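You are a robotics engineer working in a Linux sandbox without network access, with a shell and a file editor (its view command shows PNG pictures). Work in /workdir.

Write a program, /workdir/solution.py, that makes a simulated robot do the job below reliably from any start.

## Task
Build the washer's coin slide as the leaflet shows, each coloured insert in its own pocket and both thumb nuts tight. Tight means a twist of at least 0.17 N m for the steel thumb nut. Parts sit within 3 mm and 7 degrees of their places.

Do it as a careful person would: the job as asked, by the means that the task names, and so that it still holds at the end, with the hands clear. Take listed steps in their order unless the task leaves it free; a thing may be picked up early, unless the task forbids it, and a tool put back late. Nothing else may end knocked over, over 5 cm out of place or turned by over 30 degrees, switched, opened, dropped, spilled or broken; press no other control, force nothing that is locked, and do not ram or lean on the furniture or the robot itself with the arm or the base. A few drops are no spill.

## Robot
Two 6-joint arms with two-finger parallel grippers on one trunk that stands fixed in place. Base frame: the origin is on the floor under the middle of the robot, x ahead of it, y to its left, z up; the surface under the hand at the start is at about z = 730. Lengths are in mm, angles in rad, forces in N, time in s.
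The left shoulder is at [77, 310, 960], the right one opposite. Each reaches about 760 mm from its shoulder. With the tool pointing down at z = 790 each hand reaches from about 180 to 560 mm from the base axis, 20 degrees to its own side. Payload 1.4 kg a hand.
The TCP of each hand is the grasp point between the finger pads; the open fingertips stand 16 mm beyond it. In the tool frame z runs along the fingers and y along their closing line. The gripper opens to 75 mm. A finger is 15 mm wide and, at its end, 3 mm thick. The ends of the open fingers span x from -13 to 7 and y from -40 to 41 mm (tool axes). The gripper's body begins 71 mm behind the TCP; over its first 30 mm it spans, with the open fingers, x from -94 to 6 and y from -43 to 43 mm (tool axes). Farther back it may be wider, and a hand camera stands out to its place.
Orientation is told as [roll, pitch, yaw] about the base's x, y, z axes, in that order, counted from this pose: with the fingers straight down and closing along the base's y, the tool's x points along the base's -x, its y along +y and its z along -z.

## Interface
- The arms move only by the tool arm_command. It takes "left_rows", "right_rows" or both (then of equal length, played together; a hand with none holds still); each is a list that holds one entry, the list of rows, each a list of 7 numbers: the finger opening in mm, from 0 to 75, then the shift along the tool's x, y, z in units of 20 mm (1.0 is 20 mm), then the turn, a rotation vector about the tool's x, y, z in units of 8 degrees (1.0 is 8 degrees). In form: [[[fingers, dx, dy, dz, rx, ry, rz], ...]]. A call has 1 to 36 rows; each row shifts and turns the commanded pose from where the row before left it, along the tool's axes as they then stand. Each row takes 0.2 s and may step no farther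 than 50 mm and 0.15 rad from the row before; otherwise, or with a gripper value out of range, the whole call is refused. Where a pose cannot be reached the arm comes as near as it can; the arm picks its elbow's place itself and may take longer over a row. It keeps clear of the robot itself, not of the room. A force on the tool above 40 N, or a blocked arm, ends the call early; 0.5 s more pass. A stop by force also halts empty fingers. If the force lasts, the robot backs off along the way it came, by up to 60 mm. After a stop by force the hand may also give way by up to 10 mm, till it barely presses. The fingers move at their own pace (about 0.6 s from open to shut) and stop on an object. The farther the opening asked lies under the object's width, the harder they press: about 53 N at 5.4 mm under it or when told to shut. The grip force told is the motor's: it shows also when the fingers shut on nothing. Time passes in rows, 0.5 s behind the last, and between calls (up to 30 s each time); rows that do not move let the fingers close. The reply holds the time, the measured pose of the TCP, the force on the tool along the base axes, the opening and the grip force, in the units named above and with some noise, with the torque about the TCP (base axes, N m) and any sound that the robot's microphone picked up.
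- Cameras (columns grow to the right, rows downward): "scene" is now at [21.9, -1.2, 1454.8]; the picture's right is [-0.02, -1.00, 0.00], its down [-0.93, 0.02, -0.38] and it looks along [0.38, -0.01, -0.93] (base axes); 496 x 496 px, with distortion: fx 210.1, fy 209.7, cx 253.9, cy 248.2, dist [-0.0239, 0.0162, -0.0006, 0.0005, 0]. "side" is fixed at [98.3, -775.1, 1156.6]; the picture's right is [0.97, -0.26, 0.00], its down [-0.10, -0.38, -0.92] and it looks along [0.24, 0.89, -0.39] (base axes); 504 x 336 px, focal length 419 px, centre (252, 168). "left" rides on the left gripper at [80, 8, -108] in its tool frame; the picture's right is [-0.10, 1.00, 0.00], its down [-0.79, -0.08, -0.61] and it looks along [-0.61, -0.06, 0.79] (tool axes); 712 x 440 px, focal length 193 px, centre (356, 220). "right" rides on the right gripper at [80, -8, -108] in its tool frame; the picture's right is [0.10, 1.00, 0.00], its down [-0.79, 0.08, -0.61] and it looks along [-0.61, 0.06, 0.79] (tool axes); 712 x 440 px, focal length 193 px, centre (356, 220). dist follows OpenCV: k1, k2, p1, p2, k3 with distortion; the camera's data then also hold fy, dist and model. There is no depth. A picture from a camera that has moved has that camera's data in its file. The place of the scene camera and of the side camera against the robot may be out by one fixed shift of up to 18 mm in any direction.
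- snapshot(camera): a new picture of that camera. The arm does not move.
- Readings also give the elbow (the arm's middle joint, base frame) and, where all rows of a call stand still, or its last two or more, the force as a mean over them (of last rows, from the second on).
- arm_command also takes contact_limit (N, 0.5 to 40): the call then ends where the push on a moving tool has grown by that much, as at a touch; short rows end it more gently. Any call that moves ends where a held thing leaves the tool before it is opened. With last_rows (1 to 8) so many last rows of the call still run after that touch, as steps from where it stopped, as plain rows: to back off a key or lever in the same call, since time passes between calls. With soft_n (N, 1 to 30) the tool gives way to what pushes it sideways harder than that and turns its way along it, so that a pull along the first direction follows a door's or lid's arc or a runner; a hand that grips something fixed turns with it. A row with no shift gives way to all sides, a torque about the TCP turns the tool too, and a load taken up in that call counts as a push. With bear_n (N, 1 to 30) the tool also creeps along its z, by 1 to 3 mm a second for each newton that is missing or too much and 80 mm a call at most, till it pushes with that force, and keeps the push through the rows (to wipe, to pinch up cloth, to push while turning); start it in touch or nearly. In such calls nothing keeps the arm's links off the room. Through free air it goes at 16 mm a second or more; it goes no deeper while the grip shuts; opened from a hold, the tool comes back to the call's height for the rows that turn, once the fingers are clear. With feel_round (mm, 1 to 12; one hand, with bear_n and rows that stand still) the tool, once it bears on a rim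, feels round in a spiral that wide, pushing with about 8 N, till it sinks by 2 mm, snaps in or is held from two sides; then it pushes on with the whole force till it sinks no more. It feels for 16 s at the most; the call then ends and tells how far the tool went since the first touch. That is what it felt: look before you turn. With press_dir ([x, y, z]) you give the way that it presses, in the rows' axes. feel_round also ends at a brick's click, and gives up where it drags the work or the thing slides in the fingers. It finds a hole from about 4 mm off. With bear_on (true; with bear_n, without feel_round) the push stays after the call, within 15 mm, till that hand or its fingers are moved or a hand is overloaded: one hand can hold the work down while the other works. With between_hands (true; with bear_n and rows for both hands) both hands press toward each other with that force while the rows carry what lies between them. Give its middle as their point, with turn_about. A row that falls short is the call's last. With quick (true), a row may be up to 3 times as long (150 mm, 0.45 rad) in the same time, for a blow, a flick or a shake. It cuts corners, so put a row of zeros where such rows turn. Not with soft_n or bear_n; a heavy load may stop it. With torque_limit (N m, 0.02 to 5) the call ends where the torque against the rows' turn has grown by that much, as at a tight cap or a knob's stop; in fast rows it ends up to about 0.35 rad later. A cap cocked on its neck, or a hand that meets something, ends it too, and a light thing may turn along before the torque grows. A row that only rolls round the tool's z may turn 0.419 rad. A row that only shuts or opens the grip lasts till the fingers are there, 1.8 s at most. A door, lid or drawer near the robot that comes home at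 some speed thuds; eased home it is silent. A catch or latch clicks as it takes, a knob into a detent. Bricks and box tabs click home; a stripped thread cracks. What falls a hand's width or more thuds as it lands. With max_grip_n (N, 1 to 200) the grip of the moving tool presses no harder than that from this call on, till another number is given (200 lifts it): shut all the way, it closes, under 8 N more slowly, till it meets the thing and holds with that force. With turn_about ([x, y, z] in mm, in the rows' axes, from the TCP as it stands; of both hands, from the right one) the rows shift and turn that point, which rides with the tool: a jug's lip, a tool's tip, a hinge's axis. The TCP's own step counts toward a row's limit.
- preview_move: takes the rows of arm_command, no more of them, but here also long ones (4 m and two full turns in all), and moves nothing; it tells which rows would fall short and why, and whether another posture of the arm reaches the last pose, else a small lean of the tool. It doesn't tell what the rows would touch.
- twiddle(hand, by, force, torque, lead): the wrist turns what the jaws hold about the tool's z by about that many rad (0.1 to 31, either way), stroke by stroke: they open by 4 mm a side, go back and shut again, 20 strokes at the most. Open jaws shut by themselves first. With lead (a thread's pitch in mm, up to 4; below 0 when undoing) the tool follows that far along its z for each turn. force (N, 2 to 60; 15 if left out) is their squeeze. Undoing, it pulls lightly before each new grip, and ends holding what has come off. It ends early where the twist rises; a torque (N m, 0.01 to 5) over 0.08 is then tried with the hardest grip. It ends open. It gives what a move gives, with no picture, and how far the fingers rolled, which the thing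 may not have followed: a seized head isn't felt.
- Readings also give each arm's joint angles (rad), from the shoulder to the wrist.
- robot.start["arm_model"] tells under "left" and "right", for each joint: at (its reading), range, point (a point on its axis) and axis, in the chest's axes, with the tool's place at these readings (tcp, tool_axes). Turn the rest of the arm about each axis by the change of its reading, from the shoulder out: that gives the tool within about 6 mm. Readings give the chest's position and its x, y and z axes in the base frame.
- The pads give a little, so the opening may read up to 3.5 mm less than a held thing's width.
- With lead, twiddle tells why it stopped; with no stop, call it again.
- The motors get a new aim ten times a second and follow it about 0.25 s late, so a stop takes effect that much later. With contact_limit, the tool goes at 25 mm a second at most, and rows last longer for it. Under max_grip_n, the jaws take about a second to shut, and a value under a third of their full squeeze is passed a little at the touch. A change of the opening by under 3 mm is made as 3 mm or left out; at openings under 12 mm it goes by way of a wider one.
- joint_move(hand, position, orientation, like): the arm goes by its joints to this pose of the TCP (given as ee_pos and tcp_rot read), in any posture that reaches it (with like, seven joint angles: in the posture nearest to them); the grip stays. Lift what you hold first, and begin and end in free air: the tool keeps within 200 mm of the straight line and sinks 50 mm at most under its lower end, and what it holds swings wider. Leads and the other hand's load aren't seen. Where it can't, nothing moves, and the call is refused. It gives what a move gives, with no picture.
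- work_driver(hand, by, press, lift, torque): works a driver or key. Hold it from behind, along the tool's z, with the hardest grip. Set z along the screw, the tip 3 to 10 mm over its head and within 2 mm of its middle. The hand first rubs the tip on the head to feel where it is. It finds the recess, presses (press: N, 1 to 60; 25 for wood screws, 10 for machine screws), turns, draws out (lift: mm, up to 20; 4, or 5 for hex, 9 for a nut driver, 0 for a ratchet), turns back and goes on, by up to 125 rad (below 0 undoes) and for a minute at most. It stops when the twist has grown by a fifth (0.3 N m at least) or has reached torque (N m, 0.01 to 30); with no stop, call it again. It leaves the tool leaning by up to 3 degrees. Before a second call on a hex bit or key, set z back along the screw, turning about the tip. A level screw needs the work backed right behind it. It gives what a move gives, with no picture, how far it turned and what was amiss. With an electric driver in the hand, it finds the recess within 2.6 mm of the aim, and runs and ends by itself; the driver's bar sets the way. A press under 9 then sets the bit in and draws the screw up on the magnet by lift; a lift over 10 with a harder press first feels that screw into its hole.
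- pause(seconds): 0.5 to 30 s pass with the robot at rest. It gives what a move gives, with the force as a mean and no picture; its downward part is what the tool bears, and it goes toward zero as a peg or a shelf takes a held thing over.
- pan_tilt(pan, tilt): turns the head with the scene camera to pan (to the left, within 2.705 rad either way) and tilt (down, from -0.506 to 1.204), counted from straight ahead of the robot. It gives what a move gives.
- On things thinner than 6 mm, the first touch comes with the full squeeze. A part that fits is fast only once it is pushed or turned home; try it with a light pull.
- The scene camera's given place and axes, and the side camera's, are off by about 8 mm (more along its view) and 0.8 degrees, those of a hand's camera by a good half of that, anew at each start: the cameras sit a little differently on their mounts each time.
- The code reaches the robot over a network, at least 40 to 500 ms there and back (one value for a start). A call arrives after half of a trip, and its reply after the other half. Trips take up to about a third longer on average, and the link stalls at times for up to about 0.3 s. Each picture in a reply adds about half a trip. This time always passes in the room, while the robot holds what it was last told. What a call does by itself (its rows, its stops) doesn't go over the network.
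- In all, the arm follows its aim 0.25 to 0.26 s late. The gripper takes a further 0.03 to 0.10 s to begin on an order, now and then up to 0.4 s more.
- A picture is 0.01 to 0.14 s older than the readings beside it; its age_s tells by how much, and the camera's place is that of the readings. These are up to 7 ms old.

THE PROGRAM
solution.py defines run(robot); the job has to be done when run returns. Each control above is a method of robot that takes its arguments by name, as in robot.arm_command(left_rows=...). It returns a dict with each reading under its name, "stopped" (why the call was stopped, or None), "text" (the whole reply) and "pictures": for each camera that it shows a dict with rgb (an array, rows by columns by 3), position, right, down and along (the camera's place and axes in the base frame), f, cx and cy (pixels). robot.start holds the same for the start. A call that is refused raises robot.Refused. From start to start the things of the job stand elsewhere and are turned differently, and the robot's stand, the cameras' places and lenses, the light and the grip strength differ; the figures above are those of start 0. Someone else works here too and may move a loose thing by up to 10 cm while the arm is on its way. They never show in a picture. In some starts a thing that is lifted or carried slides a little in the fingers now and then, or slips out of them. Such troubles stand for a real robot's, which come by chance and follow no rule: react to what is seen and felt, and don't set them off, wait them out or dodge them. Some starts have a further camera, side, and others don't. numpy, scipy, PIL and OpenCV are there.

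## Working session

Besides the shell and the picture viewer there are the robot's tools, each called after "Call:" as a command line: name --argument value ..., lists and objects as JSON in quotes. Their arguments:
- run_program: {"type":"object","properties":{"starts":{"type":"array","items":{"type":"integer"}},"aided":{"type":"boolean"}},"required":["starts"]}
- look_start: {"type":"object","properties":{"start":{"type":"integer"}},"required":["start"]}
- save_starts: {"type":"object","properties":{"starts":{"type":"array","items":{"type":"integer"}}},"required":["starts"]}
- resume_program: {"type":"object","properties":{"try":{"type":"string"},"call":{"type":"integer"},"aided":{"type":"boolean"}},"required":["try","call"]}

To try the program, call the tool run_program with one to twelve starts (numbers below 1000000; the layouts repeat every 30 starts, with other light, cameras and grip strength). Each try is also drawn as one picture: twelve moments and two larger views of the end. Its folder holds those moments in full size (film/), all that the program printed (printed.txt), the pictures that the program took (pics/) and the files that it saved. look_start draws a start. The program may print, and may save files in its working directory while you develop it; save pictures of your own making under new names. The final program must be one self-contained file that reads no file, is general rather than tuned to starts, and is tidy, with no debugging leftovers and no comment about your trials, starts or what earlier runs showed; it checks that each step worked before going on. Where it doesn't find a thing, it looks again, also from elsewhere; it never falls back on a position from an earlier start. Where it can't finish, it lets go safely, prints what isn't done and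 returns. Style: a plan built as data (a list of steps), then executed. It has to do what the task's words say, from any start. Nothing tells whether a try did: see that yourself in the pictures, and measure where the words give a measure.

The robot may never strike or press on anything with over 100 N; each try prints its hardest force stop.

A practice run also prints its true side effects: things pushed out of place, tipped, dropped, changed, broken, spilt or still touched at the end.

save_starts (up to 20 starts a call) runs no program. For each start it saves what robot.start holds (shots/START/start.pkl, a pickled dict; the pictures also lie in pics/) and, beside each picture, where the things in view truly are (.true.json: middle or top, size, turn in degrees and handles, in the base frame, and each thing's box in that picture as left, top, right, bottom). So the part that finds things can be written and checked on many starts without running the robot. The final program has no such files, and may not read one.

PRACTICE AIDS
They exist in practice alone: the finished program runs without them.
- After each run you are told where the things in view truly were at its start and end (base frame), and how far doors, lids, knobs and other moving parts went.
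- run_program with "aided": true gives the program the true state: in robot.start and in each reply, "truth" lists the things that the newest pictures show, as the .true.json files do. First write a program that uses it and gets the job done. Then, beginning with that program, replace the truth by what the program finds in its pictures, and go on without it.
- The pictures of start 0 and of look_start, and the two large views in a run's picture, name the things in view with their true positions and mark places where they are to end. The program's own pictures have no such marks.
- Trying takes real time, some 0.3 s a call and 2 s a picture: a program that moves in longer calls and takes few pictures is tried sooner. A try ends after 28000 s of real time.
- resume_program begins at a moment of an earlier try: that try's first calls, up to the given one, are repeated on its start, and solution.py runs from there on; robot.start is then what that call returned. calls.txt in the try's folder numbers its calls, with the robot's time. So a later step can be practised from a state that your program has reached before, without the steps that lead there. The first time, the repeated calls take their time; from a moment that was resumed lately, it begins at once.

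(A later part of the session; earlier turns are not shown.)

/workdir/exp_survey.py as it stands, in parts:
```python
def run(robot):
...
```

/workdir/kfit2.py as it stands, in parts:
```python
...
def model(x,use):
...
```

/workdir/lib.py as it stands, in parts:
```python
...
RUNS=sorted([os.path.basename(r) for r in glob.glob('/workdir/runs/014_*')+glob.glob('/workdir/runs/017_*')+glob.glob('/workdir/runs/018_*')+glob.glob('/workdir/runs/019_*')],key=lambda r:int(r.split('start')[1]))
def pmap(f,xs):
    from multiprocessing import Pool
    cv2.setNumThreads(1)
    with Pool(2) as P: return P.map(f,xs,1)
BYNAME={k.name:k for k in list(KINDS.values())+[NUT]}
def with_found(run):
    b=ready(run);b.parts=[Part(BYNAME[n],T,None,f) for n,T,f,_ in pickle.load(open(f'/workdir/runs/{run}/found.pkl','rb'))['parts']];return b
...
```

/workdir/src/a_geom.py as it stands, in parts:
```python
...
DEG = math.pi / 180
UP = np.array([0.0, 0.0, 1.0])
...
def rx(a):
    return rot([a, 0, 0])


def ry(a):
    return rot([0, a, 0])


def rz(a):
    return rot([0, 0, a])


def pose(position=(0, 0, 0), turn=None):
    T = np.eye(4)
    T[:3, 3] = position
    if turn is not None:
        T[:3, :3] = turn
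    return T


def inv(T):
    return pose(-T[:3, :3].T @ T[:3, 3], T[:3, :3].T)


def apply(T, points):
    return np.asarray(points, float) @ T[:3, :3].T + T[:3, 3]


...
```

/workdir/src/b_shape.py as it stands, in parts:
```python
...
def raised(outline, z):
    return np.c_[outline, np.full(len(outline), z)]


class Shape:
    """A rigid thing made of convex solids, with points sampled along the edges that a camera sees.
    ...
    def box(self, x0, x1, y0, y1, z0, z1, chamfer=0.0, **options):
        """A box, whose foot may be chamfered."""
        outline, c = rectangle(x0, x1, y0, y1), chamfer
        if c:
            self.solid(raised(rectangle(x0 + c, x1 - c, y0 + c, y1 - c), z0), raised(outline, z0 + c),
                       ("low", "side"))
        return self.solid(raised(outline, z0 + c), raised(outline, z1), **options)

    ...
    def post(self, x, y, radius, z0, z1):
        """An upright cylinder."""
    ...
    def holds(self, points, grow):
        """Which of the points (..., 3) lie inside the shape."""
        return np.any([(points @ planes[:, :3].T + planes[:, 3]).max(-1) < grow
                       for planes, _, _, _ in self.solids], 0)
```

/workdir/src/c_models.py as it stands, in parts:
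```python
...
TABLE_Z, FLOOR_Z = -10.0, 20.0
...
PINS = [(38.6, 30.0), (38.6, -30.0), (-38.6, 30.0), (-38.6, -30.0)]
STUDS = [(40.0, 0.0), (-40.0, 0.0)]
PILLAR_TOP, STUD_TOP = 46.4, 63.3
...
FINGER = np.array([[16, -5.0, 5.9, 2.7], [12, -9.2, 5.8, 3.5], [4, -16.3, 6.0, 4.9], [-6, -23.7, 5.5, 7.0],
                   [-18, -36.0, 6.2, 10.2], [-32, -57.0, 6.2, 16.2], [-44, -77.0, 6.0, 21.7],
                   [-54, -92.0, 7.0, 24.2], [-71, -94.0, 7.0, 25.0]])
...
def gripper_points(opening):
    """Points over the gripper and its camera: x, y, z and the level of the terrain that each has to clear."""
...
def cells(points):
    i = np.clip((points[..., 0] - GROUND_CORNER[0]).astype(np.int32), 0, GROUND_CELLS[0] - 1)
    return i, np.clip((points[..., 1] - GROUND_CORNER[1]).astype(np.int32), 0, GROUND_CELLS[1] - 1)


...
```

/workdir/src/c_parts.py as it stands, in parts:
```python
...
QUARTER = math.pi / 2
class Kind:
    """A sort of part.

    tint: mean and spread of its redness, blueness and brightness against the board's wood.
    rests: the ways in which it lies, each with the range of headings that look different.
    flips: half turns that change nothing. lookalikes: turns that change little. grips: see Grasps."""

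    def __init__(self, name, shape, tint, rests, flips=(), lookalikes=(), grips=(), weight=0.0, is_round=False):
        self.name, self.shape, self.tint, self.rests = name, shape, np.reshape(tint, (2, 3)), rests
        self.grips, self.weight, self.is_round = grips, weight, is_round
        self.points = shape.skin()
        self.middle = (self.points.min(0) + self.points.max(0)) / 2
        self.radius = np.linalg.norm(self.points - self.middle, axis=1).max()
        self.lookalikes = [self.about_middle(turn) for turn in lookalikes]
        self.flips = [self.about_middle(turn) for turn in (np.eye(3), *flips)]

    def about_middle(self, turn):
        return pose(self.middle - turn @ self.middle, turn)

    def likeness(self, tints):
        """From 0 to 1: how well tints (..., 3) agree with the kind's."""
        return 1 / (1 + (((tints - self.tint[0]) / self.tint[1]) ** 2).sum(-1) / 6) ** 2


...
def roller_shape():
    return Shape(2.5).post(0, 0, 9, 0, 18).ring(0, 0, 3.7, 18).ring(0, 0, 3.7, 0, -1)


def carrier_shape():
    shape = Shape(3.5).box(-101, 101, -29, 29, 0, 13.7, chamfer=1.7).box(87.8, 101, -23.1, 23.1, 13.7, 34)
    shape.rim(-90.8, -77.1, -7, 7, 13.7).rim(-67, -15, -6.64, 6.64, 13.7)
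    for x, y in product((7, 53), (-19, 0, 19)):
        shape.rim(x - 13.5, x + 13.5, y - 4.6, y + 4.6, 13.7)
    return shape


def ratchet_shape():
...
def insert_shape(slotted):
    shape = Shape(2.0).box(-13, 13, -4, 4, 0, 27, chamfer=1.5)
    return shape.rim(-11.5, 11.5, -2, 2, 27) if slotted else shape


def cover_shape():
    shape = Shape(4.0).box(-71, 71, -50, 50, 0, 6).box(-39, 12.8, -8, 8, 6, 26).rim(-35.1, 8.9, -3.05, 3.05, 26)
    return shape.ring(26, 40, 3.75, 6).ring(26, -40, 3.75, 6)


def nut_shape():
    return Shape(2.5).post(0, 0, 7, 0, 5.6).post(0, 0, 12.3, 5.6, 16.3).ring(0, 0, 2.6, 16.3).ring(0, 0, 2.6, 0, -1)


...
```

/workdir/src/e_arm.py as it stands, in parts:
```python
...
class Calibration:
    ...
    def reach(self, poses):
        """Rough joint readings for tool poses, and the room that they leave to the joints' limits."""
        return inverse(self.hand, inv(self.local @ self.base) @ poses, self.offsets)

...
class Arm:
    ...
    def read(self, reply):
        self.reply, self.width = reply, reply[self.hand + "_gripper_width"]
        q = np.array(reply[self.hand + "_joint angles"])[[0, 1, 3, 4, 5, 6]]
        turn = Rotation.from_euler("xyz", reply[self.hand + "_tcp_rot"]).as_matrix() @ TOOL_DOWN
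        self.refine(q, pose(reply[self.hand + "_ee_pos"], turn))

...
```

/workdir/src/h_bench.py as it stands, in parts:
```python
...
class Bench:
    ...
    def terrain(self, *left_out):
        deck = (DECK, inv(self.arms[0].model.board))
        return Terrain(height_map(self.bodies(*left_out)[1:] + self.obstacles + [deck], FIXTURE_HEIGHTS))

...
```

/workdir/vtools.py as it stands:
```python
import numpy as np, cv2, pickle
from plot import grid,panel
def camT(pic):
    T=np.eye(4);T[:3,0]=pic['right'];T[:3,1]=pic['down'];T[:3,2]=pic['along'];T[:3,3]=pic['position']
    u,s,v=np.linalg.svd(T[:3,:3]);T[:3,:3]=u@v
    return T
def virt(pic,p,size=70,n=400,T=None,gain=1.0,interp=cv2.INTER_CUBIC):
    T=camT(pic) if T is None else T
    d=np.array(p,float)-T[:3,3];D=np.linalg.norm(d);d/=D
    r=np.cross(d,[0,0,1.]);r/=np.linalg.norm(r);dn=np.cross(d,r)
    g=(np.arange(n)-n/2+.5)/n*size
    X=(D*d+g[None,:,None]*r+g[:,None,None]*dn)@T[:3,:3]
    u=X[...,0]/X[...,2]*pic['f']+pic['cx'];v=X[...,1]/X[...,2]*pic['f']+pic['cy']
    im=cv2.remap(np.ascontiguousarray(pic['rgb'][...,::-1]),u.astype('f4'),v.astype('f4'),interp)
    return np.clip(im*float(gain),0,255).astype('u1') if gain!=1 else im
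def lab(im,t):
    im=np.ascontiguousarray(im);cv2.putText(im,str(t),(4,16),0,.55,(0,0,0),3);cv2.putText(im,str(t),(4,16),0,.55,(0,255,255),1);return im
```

View /workdir/start0/pics/000_scene.png

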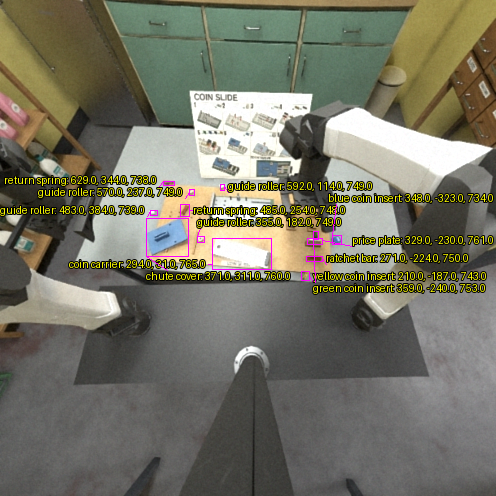

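```bash
cd /workdir && cat t27.log; ls src; tail -22 src/c_parts.py | cut -c1-150
```

```text
0 40s 46 MISS [] nut [-244. -336.    2.] t90 f0.20 | false 0.21 guide roller
1 46s 58 MISS ['thumb nut'] ratchet e1 t104/21 f0.24 | false 0.14 thumb nut
2 32s 36 MISS [] ratchet e2 t0/0 f0.23 | false 0.18 guide roller
3 35s 39 MISS [] ratchet e1 t0/0 f0.24 | false 0.14 guide roller
4 35s 52 MISS ['thumb nut'] return  e5 t7/20 f0.26 | false 0.15 guide roller
5 48s 47 MISS [] nut [-247. -137.    3.] t163 f0.20 | false 0.18 guide roller
6 39s 43 MISS [] nut [ -61. -365.    1.] t47 f0.44| ratchet e1 t0/0 f0.28 | false 0.24 guide roller
7 33s 40 MISS [] guide r e2 t90/90 f0.25 | false 0.17 thumb nut
8 27s 38 MISS [] guide r e5 t90/90 f0.28 | false 0.19 thumb nut
9 42s 48 MISS [] nut [ -67. -372.    2.] t90 f0.19 | false 0.17 guide roller
10 42s 61 MISS [] return  e4 t0/143 f0.29| ratchet e1 t0/0 f0.27 | false 0.17 guide roller
11 46s 69 MISS [] return  e2 t0/113 f0.48| yellow  e1 t0/0 f0.30| green i e1 t0/0 f0.28| black i e1 t90/90 f0.26 | false 0.15 price plate
12 41s 49 MISS [] yellow  e1 t90/90 f0.25| ratchet e3 t8/19 f0.20 | false 0.16 guide roller
13 50s 77 MISS ['black insert'] nut [-182. -366.    1.] t46 f0.38| chute c e16 t9/8 f0.30| guide r e2 t90/90 f0.29| ratchet e1 t0/0 f0.28 | false 0.23 blue insert
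14 49s 42 MISS [] yellow  e2 t90/90 f0.28 | false 0.14 guide roller
15 28s 35 MISS ['ratchet bar'] return  e3 t0/51 f0.55| nut [-242. -236.   -1.] t15 f0.36 | false 0.10 yellow insert

real	5m29.901s
user	10m25.176s
sys	0m2.416s
a_geom.py
b_shape.py
c_models.py
c_parts.py
d_vision.py
e_arm.py
f_views.py
g_find.py
h_bench.py
x_dev.py
    return Shape(2.5).post(0, 0, 7, 0, 5.6).post(0, 0, 12.3, 5.6, 16.3).ring(0, 0, 2.6, 16.3).ring(0, 0, 2.6, 0, -1)


UPRIGHT, ON_FACE, ON_SIDE = np.eye(3), rx(QUARTER), ry(QUARTER)
SLAB = dict(rests=[(UPRIGHT, math.pi), (ON_FACE, QUARTER)], lookalikes=[ry(k * QUARTER) for k in (1, 2, 3)])
ROLLER = Kind("guide roller", roller_shape(), [-0.15, 0.25, 0.0, 0.06, 0.08, 0.2], [(UPRIGHT, 0), (ON_SIDE, math.pi)],
              flips=[rx(math.pi)], is_round=True)
CARRIER = Kind("coin carrier", carrier_shape(), [-0.16, 0.2, -0.3, 0.1, 0.15, 0.5], [(UPRIGHT, 2 * math.pi)],
               lookalikes=[rz(math.pi)])
RATCHET = Kind("ratchet bar", ratchet_shape(), [0.1, -0.5, -0.75, 0.1, 0.18, 0.35], [(UPRIGHT, math.pi), (ON_FACE, math.pi)],
               flips=[rz(math.pi)], lookalikes=[rx(math.pi)])
SPRING = Kind("return spring", Shape(2.5).post(0, 0, 7.5, 0, 43), [0.5, 0.14, -0.9, 0.2, 0.15, 0.3], [(ON_SIDE, math.pi)],
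              flips=[rx(math.pi)], is_round=True)
YELLOW, BLUE, GREEN, BLACK = (
    Kind(name + " insert", insert_shape(name != "black"), tint, flips=[rz(math.pi)], **SLAB) for name, tint in (
        ("yellow", [0.05, -0.8, -0.4, 0.1, 0.2, 0.35]), ("blue", [-0.33, 0.65, -0.8, 0.15, 0.17, 0.35]),
        ("green", [-0.6, -0.14, -0.55, 0.15, 0.15, 0.35]), ("black", [-0.06, 0.12, -1.15, 0.11, 0.14, 0.35])))
COVER = Kind("chute cover", cover_shape(), [-0.44, 0.55, -0.1, 0.1, 0.1, 0.3], [(UPRIGHT, 2 * math.pi)], lookalikes=[rz(math.pi)])
NUT = Kind("thumb nut", nut_shape(), [-0.1, 0.15, -0.45, 0.1, 0.17, 0.4],
           [(UPRIGHT, 0), (rx(math.pi), 0), (ON_SIDE, 2 * math.pi), (ry(46.6 * DEG), 2 * math.pi)],
           lookalikes=[rx(math.pi)], is_round=True)
PLATE = Kind("price plate", Shape(2.5).box(-21.5, 21.5, -2.5, 2.5, 0, 42), [-0.05, 0.14, -0.15, 0.1, 0.12, 0.3], **SLAB)
```

```bash
cd /workdir && python - <<'E'
s=open('src/c_parts.py').read()
a=s.index("UPRIGHT, ON_FACE, ON_SIDE")
s=s[:a]+'''def along(axis, *places):
    return [place * np.eye(3)[axis] for place in places]


UPRIGHT, ON_FACE, ON_SIDE, ON_HEAD = np.eye(3), rx(QUARTER), ry(QUARTER), rx(math.pi)
HALF_TURN = [rz(math.pi)]
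SLAB = dict(rests=[(UPRIGHT, math.pi), (ON_FACE, QUARTER)], lookalikes=[ry(k * QUARTER) for k in (1, 2, 3)])
INSERT_BLOCK, PLATE_BLOCK = (-13, 13, -4, 4, 1.5, 27), (-21.5, 21.5, -2.5, 2.5, 0, 42)

ROLLER = Kind("guide roller", roller_shape(), [-0.15, 0.25, 0.0, 0.06, 0.08, 0.2], [(UPRIGHT, 0), (ON_SIDE, math.pi)],
              [(1, (-3.5, 3.5, -9, 9, 0, 18), along(2, 9, 12))], flips=[ON_HEAD], is_round=True)
CARRIER = Kind("coin carrier", carrier_shape(), [-0.16, 0.2, -0.3, 0.1, 0.15, 0.5], [(UPRIGHT, 2 * math.pi)],
               [(1, (-101, 101, -29, 29, 1.7, 13.7), [(x, 0, 8) for x in (6, -2, 14)])], lookalikes=HALF_TURN)
RATCHET = Kind("ratchet bar", ratchet_shape(), [0.1, -0.5, -0.75, 0.1, 0.18, 0.35],
               [(UPRIGHT, math.pi), (ON_FACE, math.pi)],
               [(axis, (-25.5, 25.5, -6, 6, 1.5, 19), along(2, 11, 15, 7)) for axis in (1, 0)],
               flips=HALF_TURN, lookalikes=[ON_HEAD])
SPRING = Kind("return spring", Shape(2.5).post(0, 0, 7.5, 0, 43), [0.5, 0.14, -0.9, 0.2, 0.15, 0.3], [(ON_SIDE, math.pi)],
              [(1, (-3.5, 3.5, -7.5, 7.5, 0, 43), along(2, 21.5, 26, 32))], flips=[ON_HEAD], is_round=True)
YELLOW, BLUE, GREEN, BLACK = (
    Kind(name + " insert", insert_shape(name != "black"), tint, flips=HALF_TURN, **SLAB,
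         grips=[(0, INSERT_BLOCK, along(2, 19, 14, 23)), (1, INSERT_BLOCK, along(2, 19, 14, 23)),
                (2, (-13, 13, -4, 4, 0, 27), along(2, 13.5))])
    for name, tint in (("yellow", [0.05, -0.8, -0.4, 0.1, 0.2, 0.35]), ("blue", [-0.33, 0.65, -0.8, 0.15, 0.17, 0.35]),
                       ("green", [-0.6, -0.14, -0.55, 0.15, 0.15, 0.35]),
                       ("black", [-0.06, 0.12, -1.15, 0.11, 0.14, 0.35])))
COVER = Kind("chute cover", cover_shape(), [-0.44, 0.55, -0.1, 0.1, 0.1, 0.3], [(UPRIGHT, 2 * math.pi)],
             [(0, (-39, 12.8, -8, 8, 6, 26), [(-13.1, 0, 16)]), (1, (-39, 12.8, -8, 8, 6, 26), [(-2, 0, 16)])],
             lookalikes=HALF_TURN)
NUT = Kind("thumb nut", nut_shape(), [-0.1, 0.15, -0.45, 0.1, 0.17, 0.4],
           [(UPRIGHT, 0), (ON_HEAD, 0), (ON_SIDE, 2 * math.pi), (ry(46.6 * DEG), 2 * math.pi)],
           [(1, (-4.5, 4.5, -12.3, 12.3, 5.6, 16.3), along(2, 11))], lookalikes=[ON_HEAD], is_round=True)
PLATE = Kind("price plate", Shape(2.5).box(*PLATE_BLOCK), [-0.05, 0.14, -0.15, 0.1, 0.12, 0.3], **SLAB,
             grips=[(axis, PLATE_BLOCK, along(2, 30, 35)) for axis in (1, 0)])
'''
s=s.replace("def __init__(self, name, shape, tint, rests, flips=(), lookalikes=(), grips=(), weight=0.0, is_round=False):","def __init__(self, name, shape, tint, rests, grips, flips=(), lookalikes=(), weight=0.0, is_round=False):")
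s=s.replace('''    flips: half turns that change nothing. lookalikes: turns that change little. grips: see Grasps."""''','''    grips: pairs of faces to hold it by: the axis across them, their block, and points for the pads to aim at.
    flips: half turns that change nothing. lookalikes: turns that change little."""''')
s=s.replace('''        self.flips = [self.about_middle(turn) for turn in (np.eye(3), *flips)]
''','''        spins = np.arange(24 if is_round else 1) * 15 * DEG
        self.symmetries = np.array([self.about_middle(turn @ rz(a)) for turn in (np.eye(3), *flips) for a in spins])
''')
open('src/c_parts.py','w').write(s)
E
cat > src/i_plan.py <<'E'


# ---------------------------------------------------------------- planning how to hold a part

PAD = np.array([[x, 0, z] for x, z in product(np.arange(-20, 6, 1.5), np.arange(15.3, -5, -1.5))
                if x > np.interp(-z, -FINGER[:, 0], FINGER[:, 1])])
TIP = 16.0
NARROW_GAP, WIDE_GAP = 3.2, 6.5
REGRASP_COST = 3.0


def spun_level(kind, T):
    """A round part's pose, spun about its own axis till its y axis is level."""
    return T @ pose(turn=rz(math.atan2(T[2, 1], T[2, 0]))) if kind.is_round and abs(T[2, 2]) < 0.995 else T


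def posture_costs(arm, tools):
    """How awkward each of the tool poses is for an arm; infinite where it can't get there."""
    q, room = arm.model.reach(tools)
    room = np.min([room, arm.model.reach(pose(40 * UP) @ tools)[1] + 0.04, 1.4 - q[:, 0], 2.97 - q[:, 2]], 0)
    return np.where(room > 0.07, (np.maximum(0.42 - room, 0) / 0.25) ** 2, np.inf)


class Grasps:
    """The ways to hold a kind of part, as poses of the tool in the part's frame."""

    def __init__(self, kind):
        self.kind, found = kind, {}
        for axis, block, aims in kind.grips:
            low, high = np.reshape(block, (3, 2)).T
            width, y = high[axis] - low[axis], np.eye(3)[axis]
            body = gripper_points(width + 1)[:, :3]
            for sign, angle, depth, k in product((1, -1), np.arange(48) * 7.5 * DEG, (0, 2, 4, 6.5), range(len(aims))):
                turn = np.column_stack([sign * np.cross(y, np.roll(y, 1)), sign * y, np.roll(y, 1)]) @ ry(angle)
                G = pose(aims[k] + (depth - TIP) * turn[:, 2], turn)
                area = 2.25 * np.all((apply(G, PAD) > low) & (apply(G, PAD) < high), 1).sum()
                key = min(np.round(kind.symmetries @ G + 1e-4, 1).reshape(-1, 16).tolist())
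                if area > 25 and not kind.shape.holds(apply(G, body), 1).any():
                    found.setdefault(tuple(key), (G, width, 50 / area + 0.15 * k + 0.5 * (depth < 3 and kind.is_round)))
        self.poses, self.widths, self.costs = (np.array(x) for x in zip(*found.values()))
        self.variants = (kind.symmetries[:, None] @ self.poses).astype(np.float32)

    def costs_at(self, T, arms, terrain):
        """For each arm and grasp of a part at T: the cost, the symmetry to use and the gap to open beside the part."""
        tools = (T.astype(np.float32) @ self.variants).reshape(-1, 4, 4)
        widths = np.tile(self.widths, len(self.variants))
        costs, gaps = np.full((len(arms), len(tools)), np.inf, np.float32), np.full(len(tools), NARROW_GAP)
        for width in np.unique(self.widths):
            k = np.flatnonzero((widths == width) & (tools[:, 2, 2] < -0.2) & (np.abs(tools[:, 2, 1]) < 0.55))
            k = k[terrain.depth(tools[k], gripper_points(width)[::9]) < 0]
            postures = np.array([posture_costs(arm, tools[k]) for arm in arms])
            k, postures = k[postures.min(0) < 9], postures[:, postures.min(0) < 9]
            tight = np.maximum(*(terrain.depth(tools[k], gripper_points(width + 2 * gap)) for gap in (0.5, NARROW_GAP)))
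            cramped = [terrain.depth(tools[k], gripper_points(width + 2 * gap), 1) > 0 for gap in (NARROW_GAP, WIDE_GAP)]
            gaps[k] = np.where(cramped[1], NARROW_GAP, WIDE_GAP)
            lean = 1.2 * (1 + tools[k, 2, 2]) + 6 * tools[k, 2, 1] ** 2
            costs[:, k] = np.where(tight < 0, postures + lean + 0.35 * (np.sum(cramped, 0) + np.maximum(tight + 2, 0)),
                                   np.inf)
        costs, gaps = costs.reshape(len(arms), len(self.variants), -1), gaps.reshape(len(self.variants), -1)
        return costs.min(1), costs.argmin(1), np.take_along_axis(gaps, costs.argmin(1), 0)


grasps_of = lru_cache(maxsize=None)(Grasps)


def free_places(kind, terrain, count):
    """Poses in which a part can be set down on the bare board, well clear of other things."""
    ground = raised(np.array(list(product(np.arange(-205, 90, 17), np.arange(-330, 290, 17)))), 0)
    places = []
    for rest, headings in kind.rests:
        for heading in np.arange(16 if headings else 1) * math.pi / 8:
            T = pose(turn=rz(heading) @ rest) @ pose(-kind.middle)
            T[2, 3] -= apply(T, kind.points)[:, 2].min()
            under = cells(apply(T, kind.points[::3]) + ground[:, None])
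            free = (terrain.levels[2][under].max(1) < 0.1) & (terrain.supports[under].min(1) > -0.1)
            places += [spun_level(kind, pose(point) @ T) for point in ground[free]]
    return [places[k] for k in np.random.default_rng(0).permutation(len(places))[:count]]


class Move:
    """One pick and place: which arm, how it holds the part, and where it lets go of it."""

    def __init__(self, arm, grasp, width, gaps, target, final, cost):
        self.arm, self.grasp, self.width, self.gaps = arm, grasp, width, gaps
        self.target, self.final, self.cost = target, final, cost


def plan_move(part, goals, arms, terrain):
    """The first move of the cheapest way to bring a part to one of the (pose, cost) goals, or None.

    Where no one grasp serves at both ends, the way leads over places on the board."""
    kind, grasps = part.kind, grasps_of(part.kind)
    start = spun_level(kind, part.T)
    picking, symmetry, gap = grasps.costs_at(start, arms, terrain)
    targets = [T for T, _ in goals]
    tables = [grasps.costs_at(T, arms, terrain) for T in targets]
    onward = np.array([table[0] + cost for table, (_, cost) in zip(tables, goals)])
    if np.isfinite(picking.min()) and (picking + grasps.costs + onward).min() > onward.min() + picking.min() + REGRASP_COST:
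        targets += free_places(kind, terrain, 350)
        tables += [grasps.costs_at(T, arms, terrain) for T in targets[len(goals):]]
        handling = np.array([table[0] for table in tables])[len(goals):]
        for _ in range(3):
            rest_of_way = (handling + grasps.costs + onward.min(0)).min((1, 2), keepdims=True, initial=np.inf)
            onward = np.concatenate([onward[:len(goals)], handling + rest_of_way + REGRASP_COST])
    totals = picking + grasps.costs + onward
    t, a, g = np.unravel_index(totals.argmin(), totals.shape)
    if np.isfinite(totals[t, a, g]):
        grasp = inv(part.T) @ start @ kind.symmetries[symmetry[a, g]] @ grasps.poses[g]
        target = targets[t] @ kind.symmetries[tables[t][1][a, g]] @ grasps.poses[g] @ inv(grasp)
        return Move(arms[a], grasp, grasps.widths[g], (gap[a, g], tables[t][2][a, g]), target, t < len(goals),
                    totals[t, a, g])
E
cat > src/k_steps.py <<'E'


# ---------------------------------------------------------------- the job, as the leaflet shows it

class Step:
    """A part and its place. It meets its seat when it is entry mm above it, and may be let go of up to drop mm above."""

    def __init__(self, kind, place, entry, drop, turn=rz(-QUARTER)):
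        self.kind, self.entry, self.drop = kind, entry, drop
        self.goal = pose(place, turn)

    def goals(self):
        return [(pose(height * UP) @ spun_level(self.kind, self.goal), height / 8)
                for height in np.linspace(0, self.drop, 4 if self.drop else 1)]


CARRIER_Y, POCKET_Z = -56.5, 23.7
POCKETS = [(19, -7, BLACK), (19, -53, YELLOW), (0, -7, BLUE), (0, -53, GREEN), (-19, -7, YELLOW), (-19, -53, BLACK)]
PLAN = [Step(ROLLER, (x, y, FLOOR_Z), 25, 15) for x, y in PINS]
PLAN += [Step(CARRIER, (0, CARRIER_Y, FLOOR_Z), 18, 5.5),
         Step(RATCHET, (0, CARRIER_Y + 41, POCKET_Z), 10, 4)]
PLAN += [Step(SPRING, (x, 69 + 21.5, FLOOR_Z + 7.5), 13, 3, rx(QUARTER)) for x in (19.1, -19.1)]
PLAN += [Step(kind, (x, CARRIER_Y + y, POCKET_Z), 10, 4) for x, y, kind in POCKETS]
PLAN += [Step(COVER, (0, 26, PILLAR_TOP), 17, 0)]
PLAN += [Step(NUT, (x, y, STUD_TOP - 1), 1, 0) for x, y in STUDS]
PLAN += [Step(PLATE, (0, 39.1, PILLAR_TOP + 6), 20, 8)]
E
cat > t34.py <<'E'
from lib import *
def tiltof(T): return round(math.acos(np.clip(-T[2,2],-1,1))/DEG*(1 if T[2,0]>0 else -1))
def go(run):
    b=with_found(run);s=run.split('start')[1];out=[];t=time.time()
    for st in PLAN:
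        c=[p for p in b.parts if p.kind is st.kind and not p.built_in]
        if not c: out.append(st.kind.name[:4]+' -');continue
        p=c[0];terr=b.terrain(p);txt=st.kind.name.split()[-1 if st.kind in(ROLLER,CARRIER,SPRING,COVER,NUT,PLATE) else 0][:4]
        for k in range(5):
            m=plan_move(p,st.goals(),b.arms,terr)
            if m is None:
                g=grasps_of(p.kind);txt+=' NONE(pick %.1f goal %.1f)'%(g.costs_at(spun_level(p.kind,p.T),b.arms,terr)[0].min(),min(g.costs_at(T,b.arms,terr)[0].min() for T,_ in st.goals()));break
            if k==0: txt+=' %.0f'%m.cost
            txt+=' %s%d>%d'%(m.arm.hand[0].upper(),tiltof(p.T@m.grasp),tiltof(m.target@m.grasp));p.T=m.target
            if m.final: break
        p.T=st.goal;p.built_in=True
        if 'NONE' in txt or k or m.cost>5: out.append(txt)
    print(s,b.arms[0].model.board[:2,3].round(),'%.0fs'%(time.time()-t),' | '.join(out),flush=True)
if __name__=='__main__':
    t=time.time()
    for k in BYNAME.values(): g=grasps_of(k);print(k.name,g.variants.shape[:2],end='; ')
    print(time.time()-t)
    pmap(go,sys.argv[1:] or RUNS)
E
export OMP_NUM_THREADS=1 OPENBLAS_NUM_THREADS=1; time python t34.py
```

```text
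coin carrier (1, 320); guide roller (48, 288); return spring (48, 478); ratchet bar (2, 704); yellow insert (2, 1181); black insert (2, 1181); blue insert (2, 1181); green insert (2, 1181); chute cover (1, 290); price plate (1, 1536); thumb nut (24, 192); 6.304303407669067
0 [475.  56.] 39s blue 7 R0>0 R30>-60 | blac 4 R-45>45 R-7>-7 | nut NONE(pick inf goal 0.0) | plat 4 R0>0 L-23>-23
1 [508. 113.] 44s roll 6 L-23>-23 L38>-53 | ratc 6 R18>-8 R30>-60 | yell 6 R8>8 R30>-60 | thum - | plat 3 R0>0 L-8>-8
2 [456.  -9.] 6s 
3 [548.   3.] 5s blac NONE(pick inf goal 0.0)
4 [557.  58.] 16s roll NONE(pick inf goal 0.2) | blac 8 R-30>-30 L30>-60 | thum - | plat 4 R0>0 L-38>-38
6 [544.  16.] 9s plat 4 R0>0 L-38>-38
5 [555.  73.] 30s roll 6 L0>0 L37>-53 | blac NONE(pick inf goal 0.1) | nut 7 L-39>38 L-38>53 | plat 3 R0>0 L22>22
7 [469.  44.] 26s roll 6 L-23>-23 L38>-52 | ratc NONE(pick inf goal 0.0) | plat 3 R0>0 L-15>-15
8 [570. 112.] 29s roll 7 L-17>-7 R38>-53 | yell 4 R-23>-22 L-30>-30 | plat 4 R0>0 L15>15
10 [543. 110.] 14s plat 3 R0>0 L23>23
9 [410. -25.] 25s roll 7 L-25>-22 L38>-53 | blue 5 R30>30 R0>0
11 [517.  80.] 20s ratc 6 R0>0 R30>-60 | plat 3 R0>0 L-15>-15
12 [399.  89.] 28s roll 5 L0>0 L38>-53 | gree 4 R30>30 R-7>-7 | plat 3 R0>0 L0>0
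13 [565.  -9.] 13s roll NONE(pick inf goal 0.2) | roll 8 L-17>-7 R37>-53 | blac - | plat 4 R0>0 L-30>-30
14 [547.  90.] 10s yell 9 R-30>-30 R30>-60 | plat 4 R0>0 L23>23
15 [478.  90.] 11s ratc - | yell 6 R7>8 R30>-60 | plat 3 R0>0 L0>0
real	2m54.340s
user	5m29.924s
sys	0m1.919s
```

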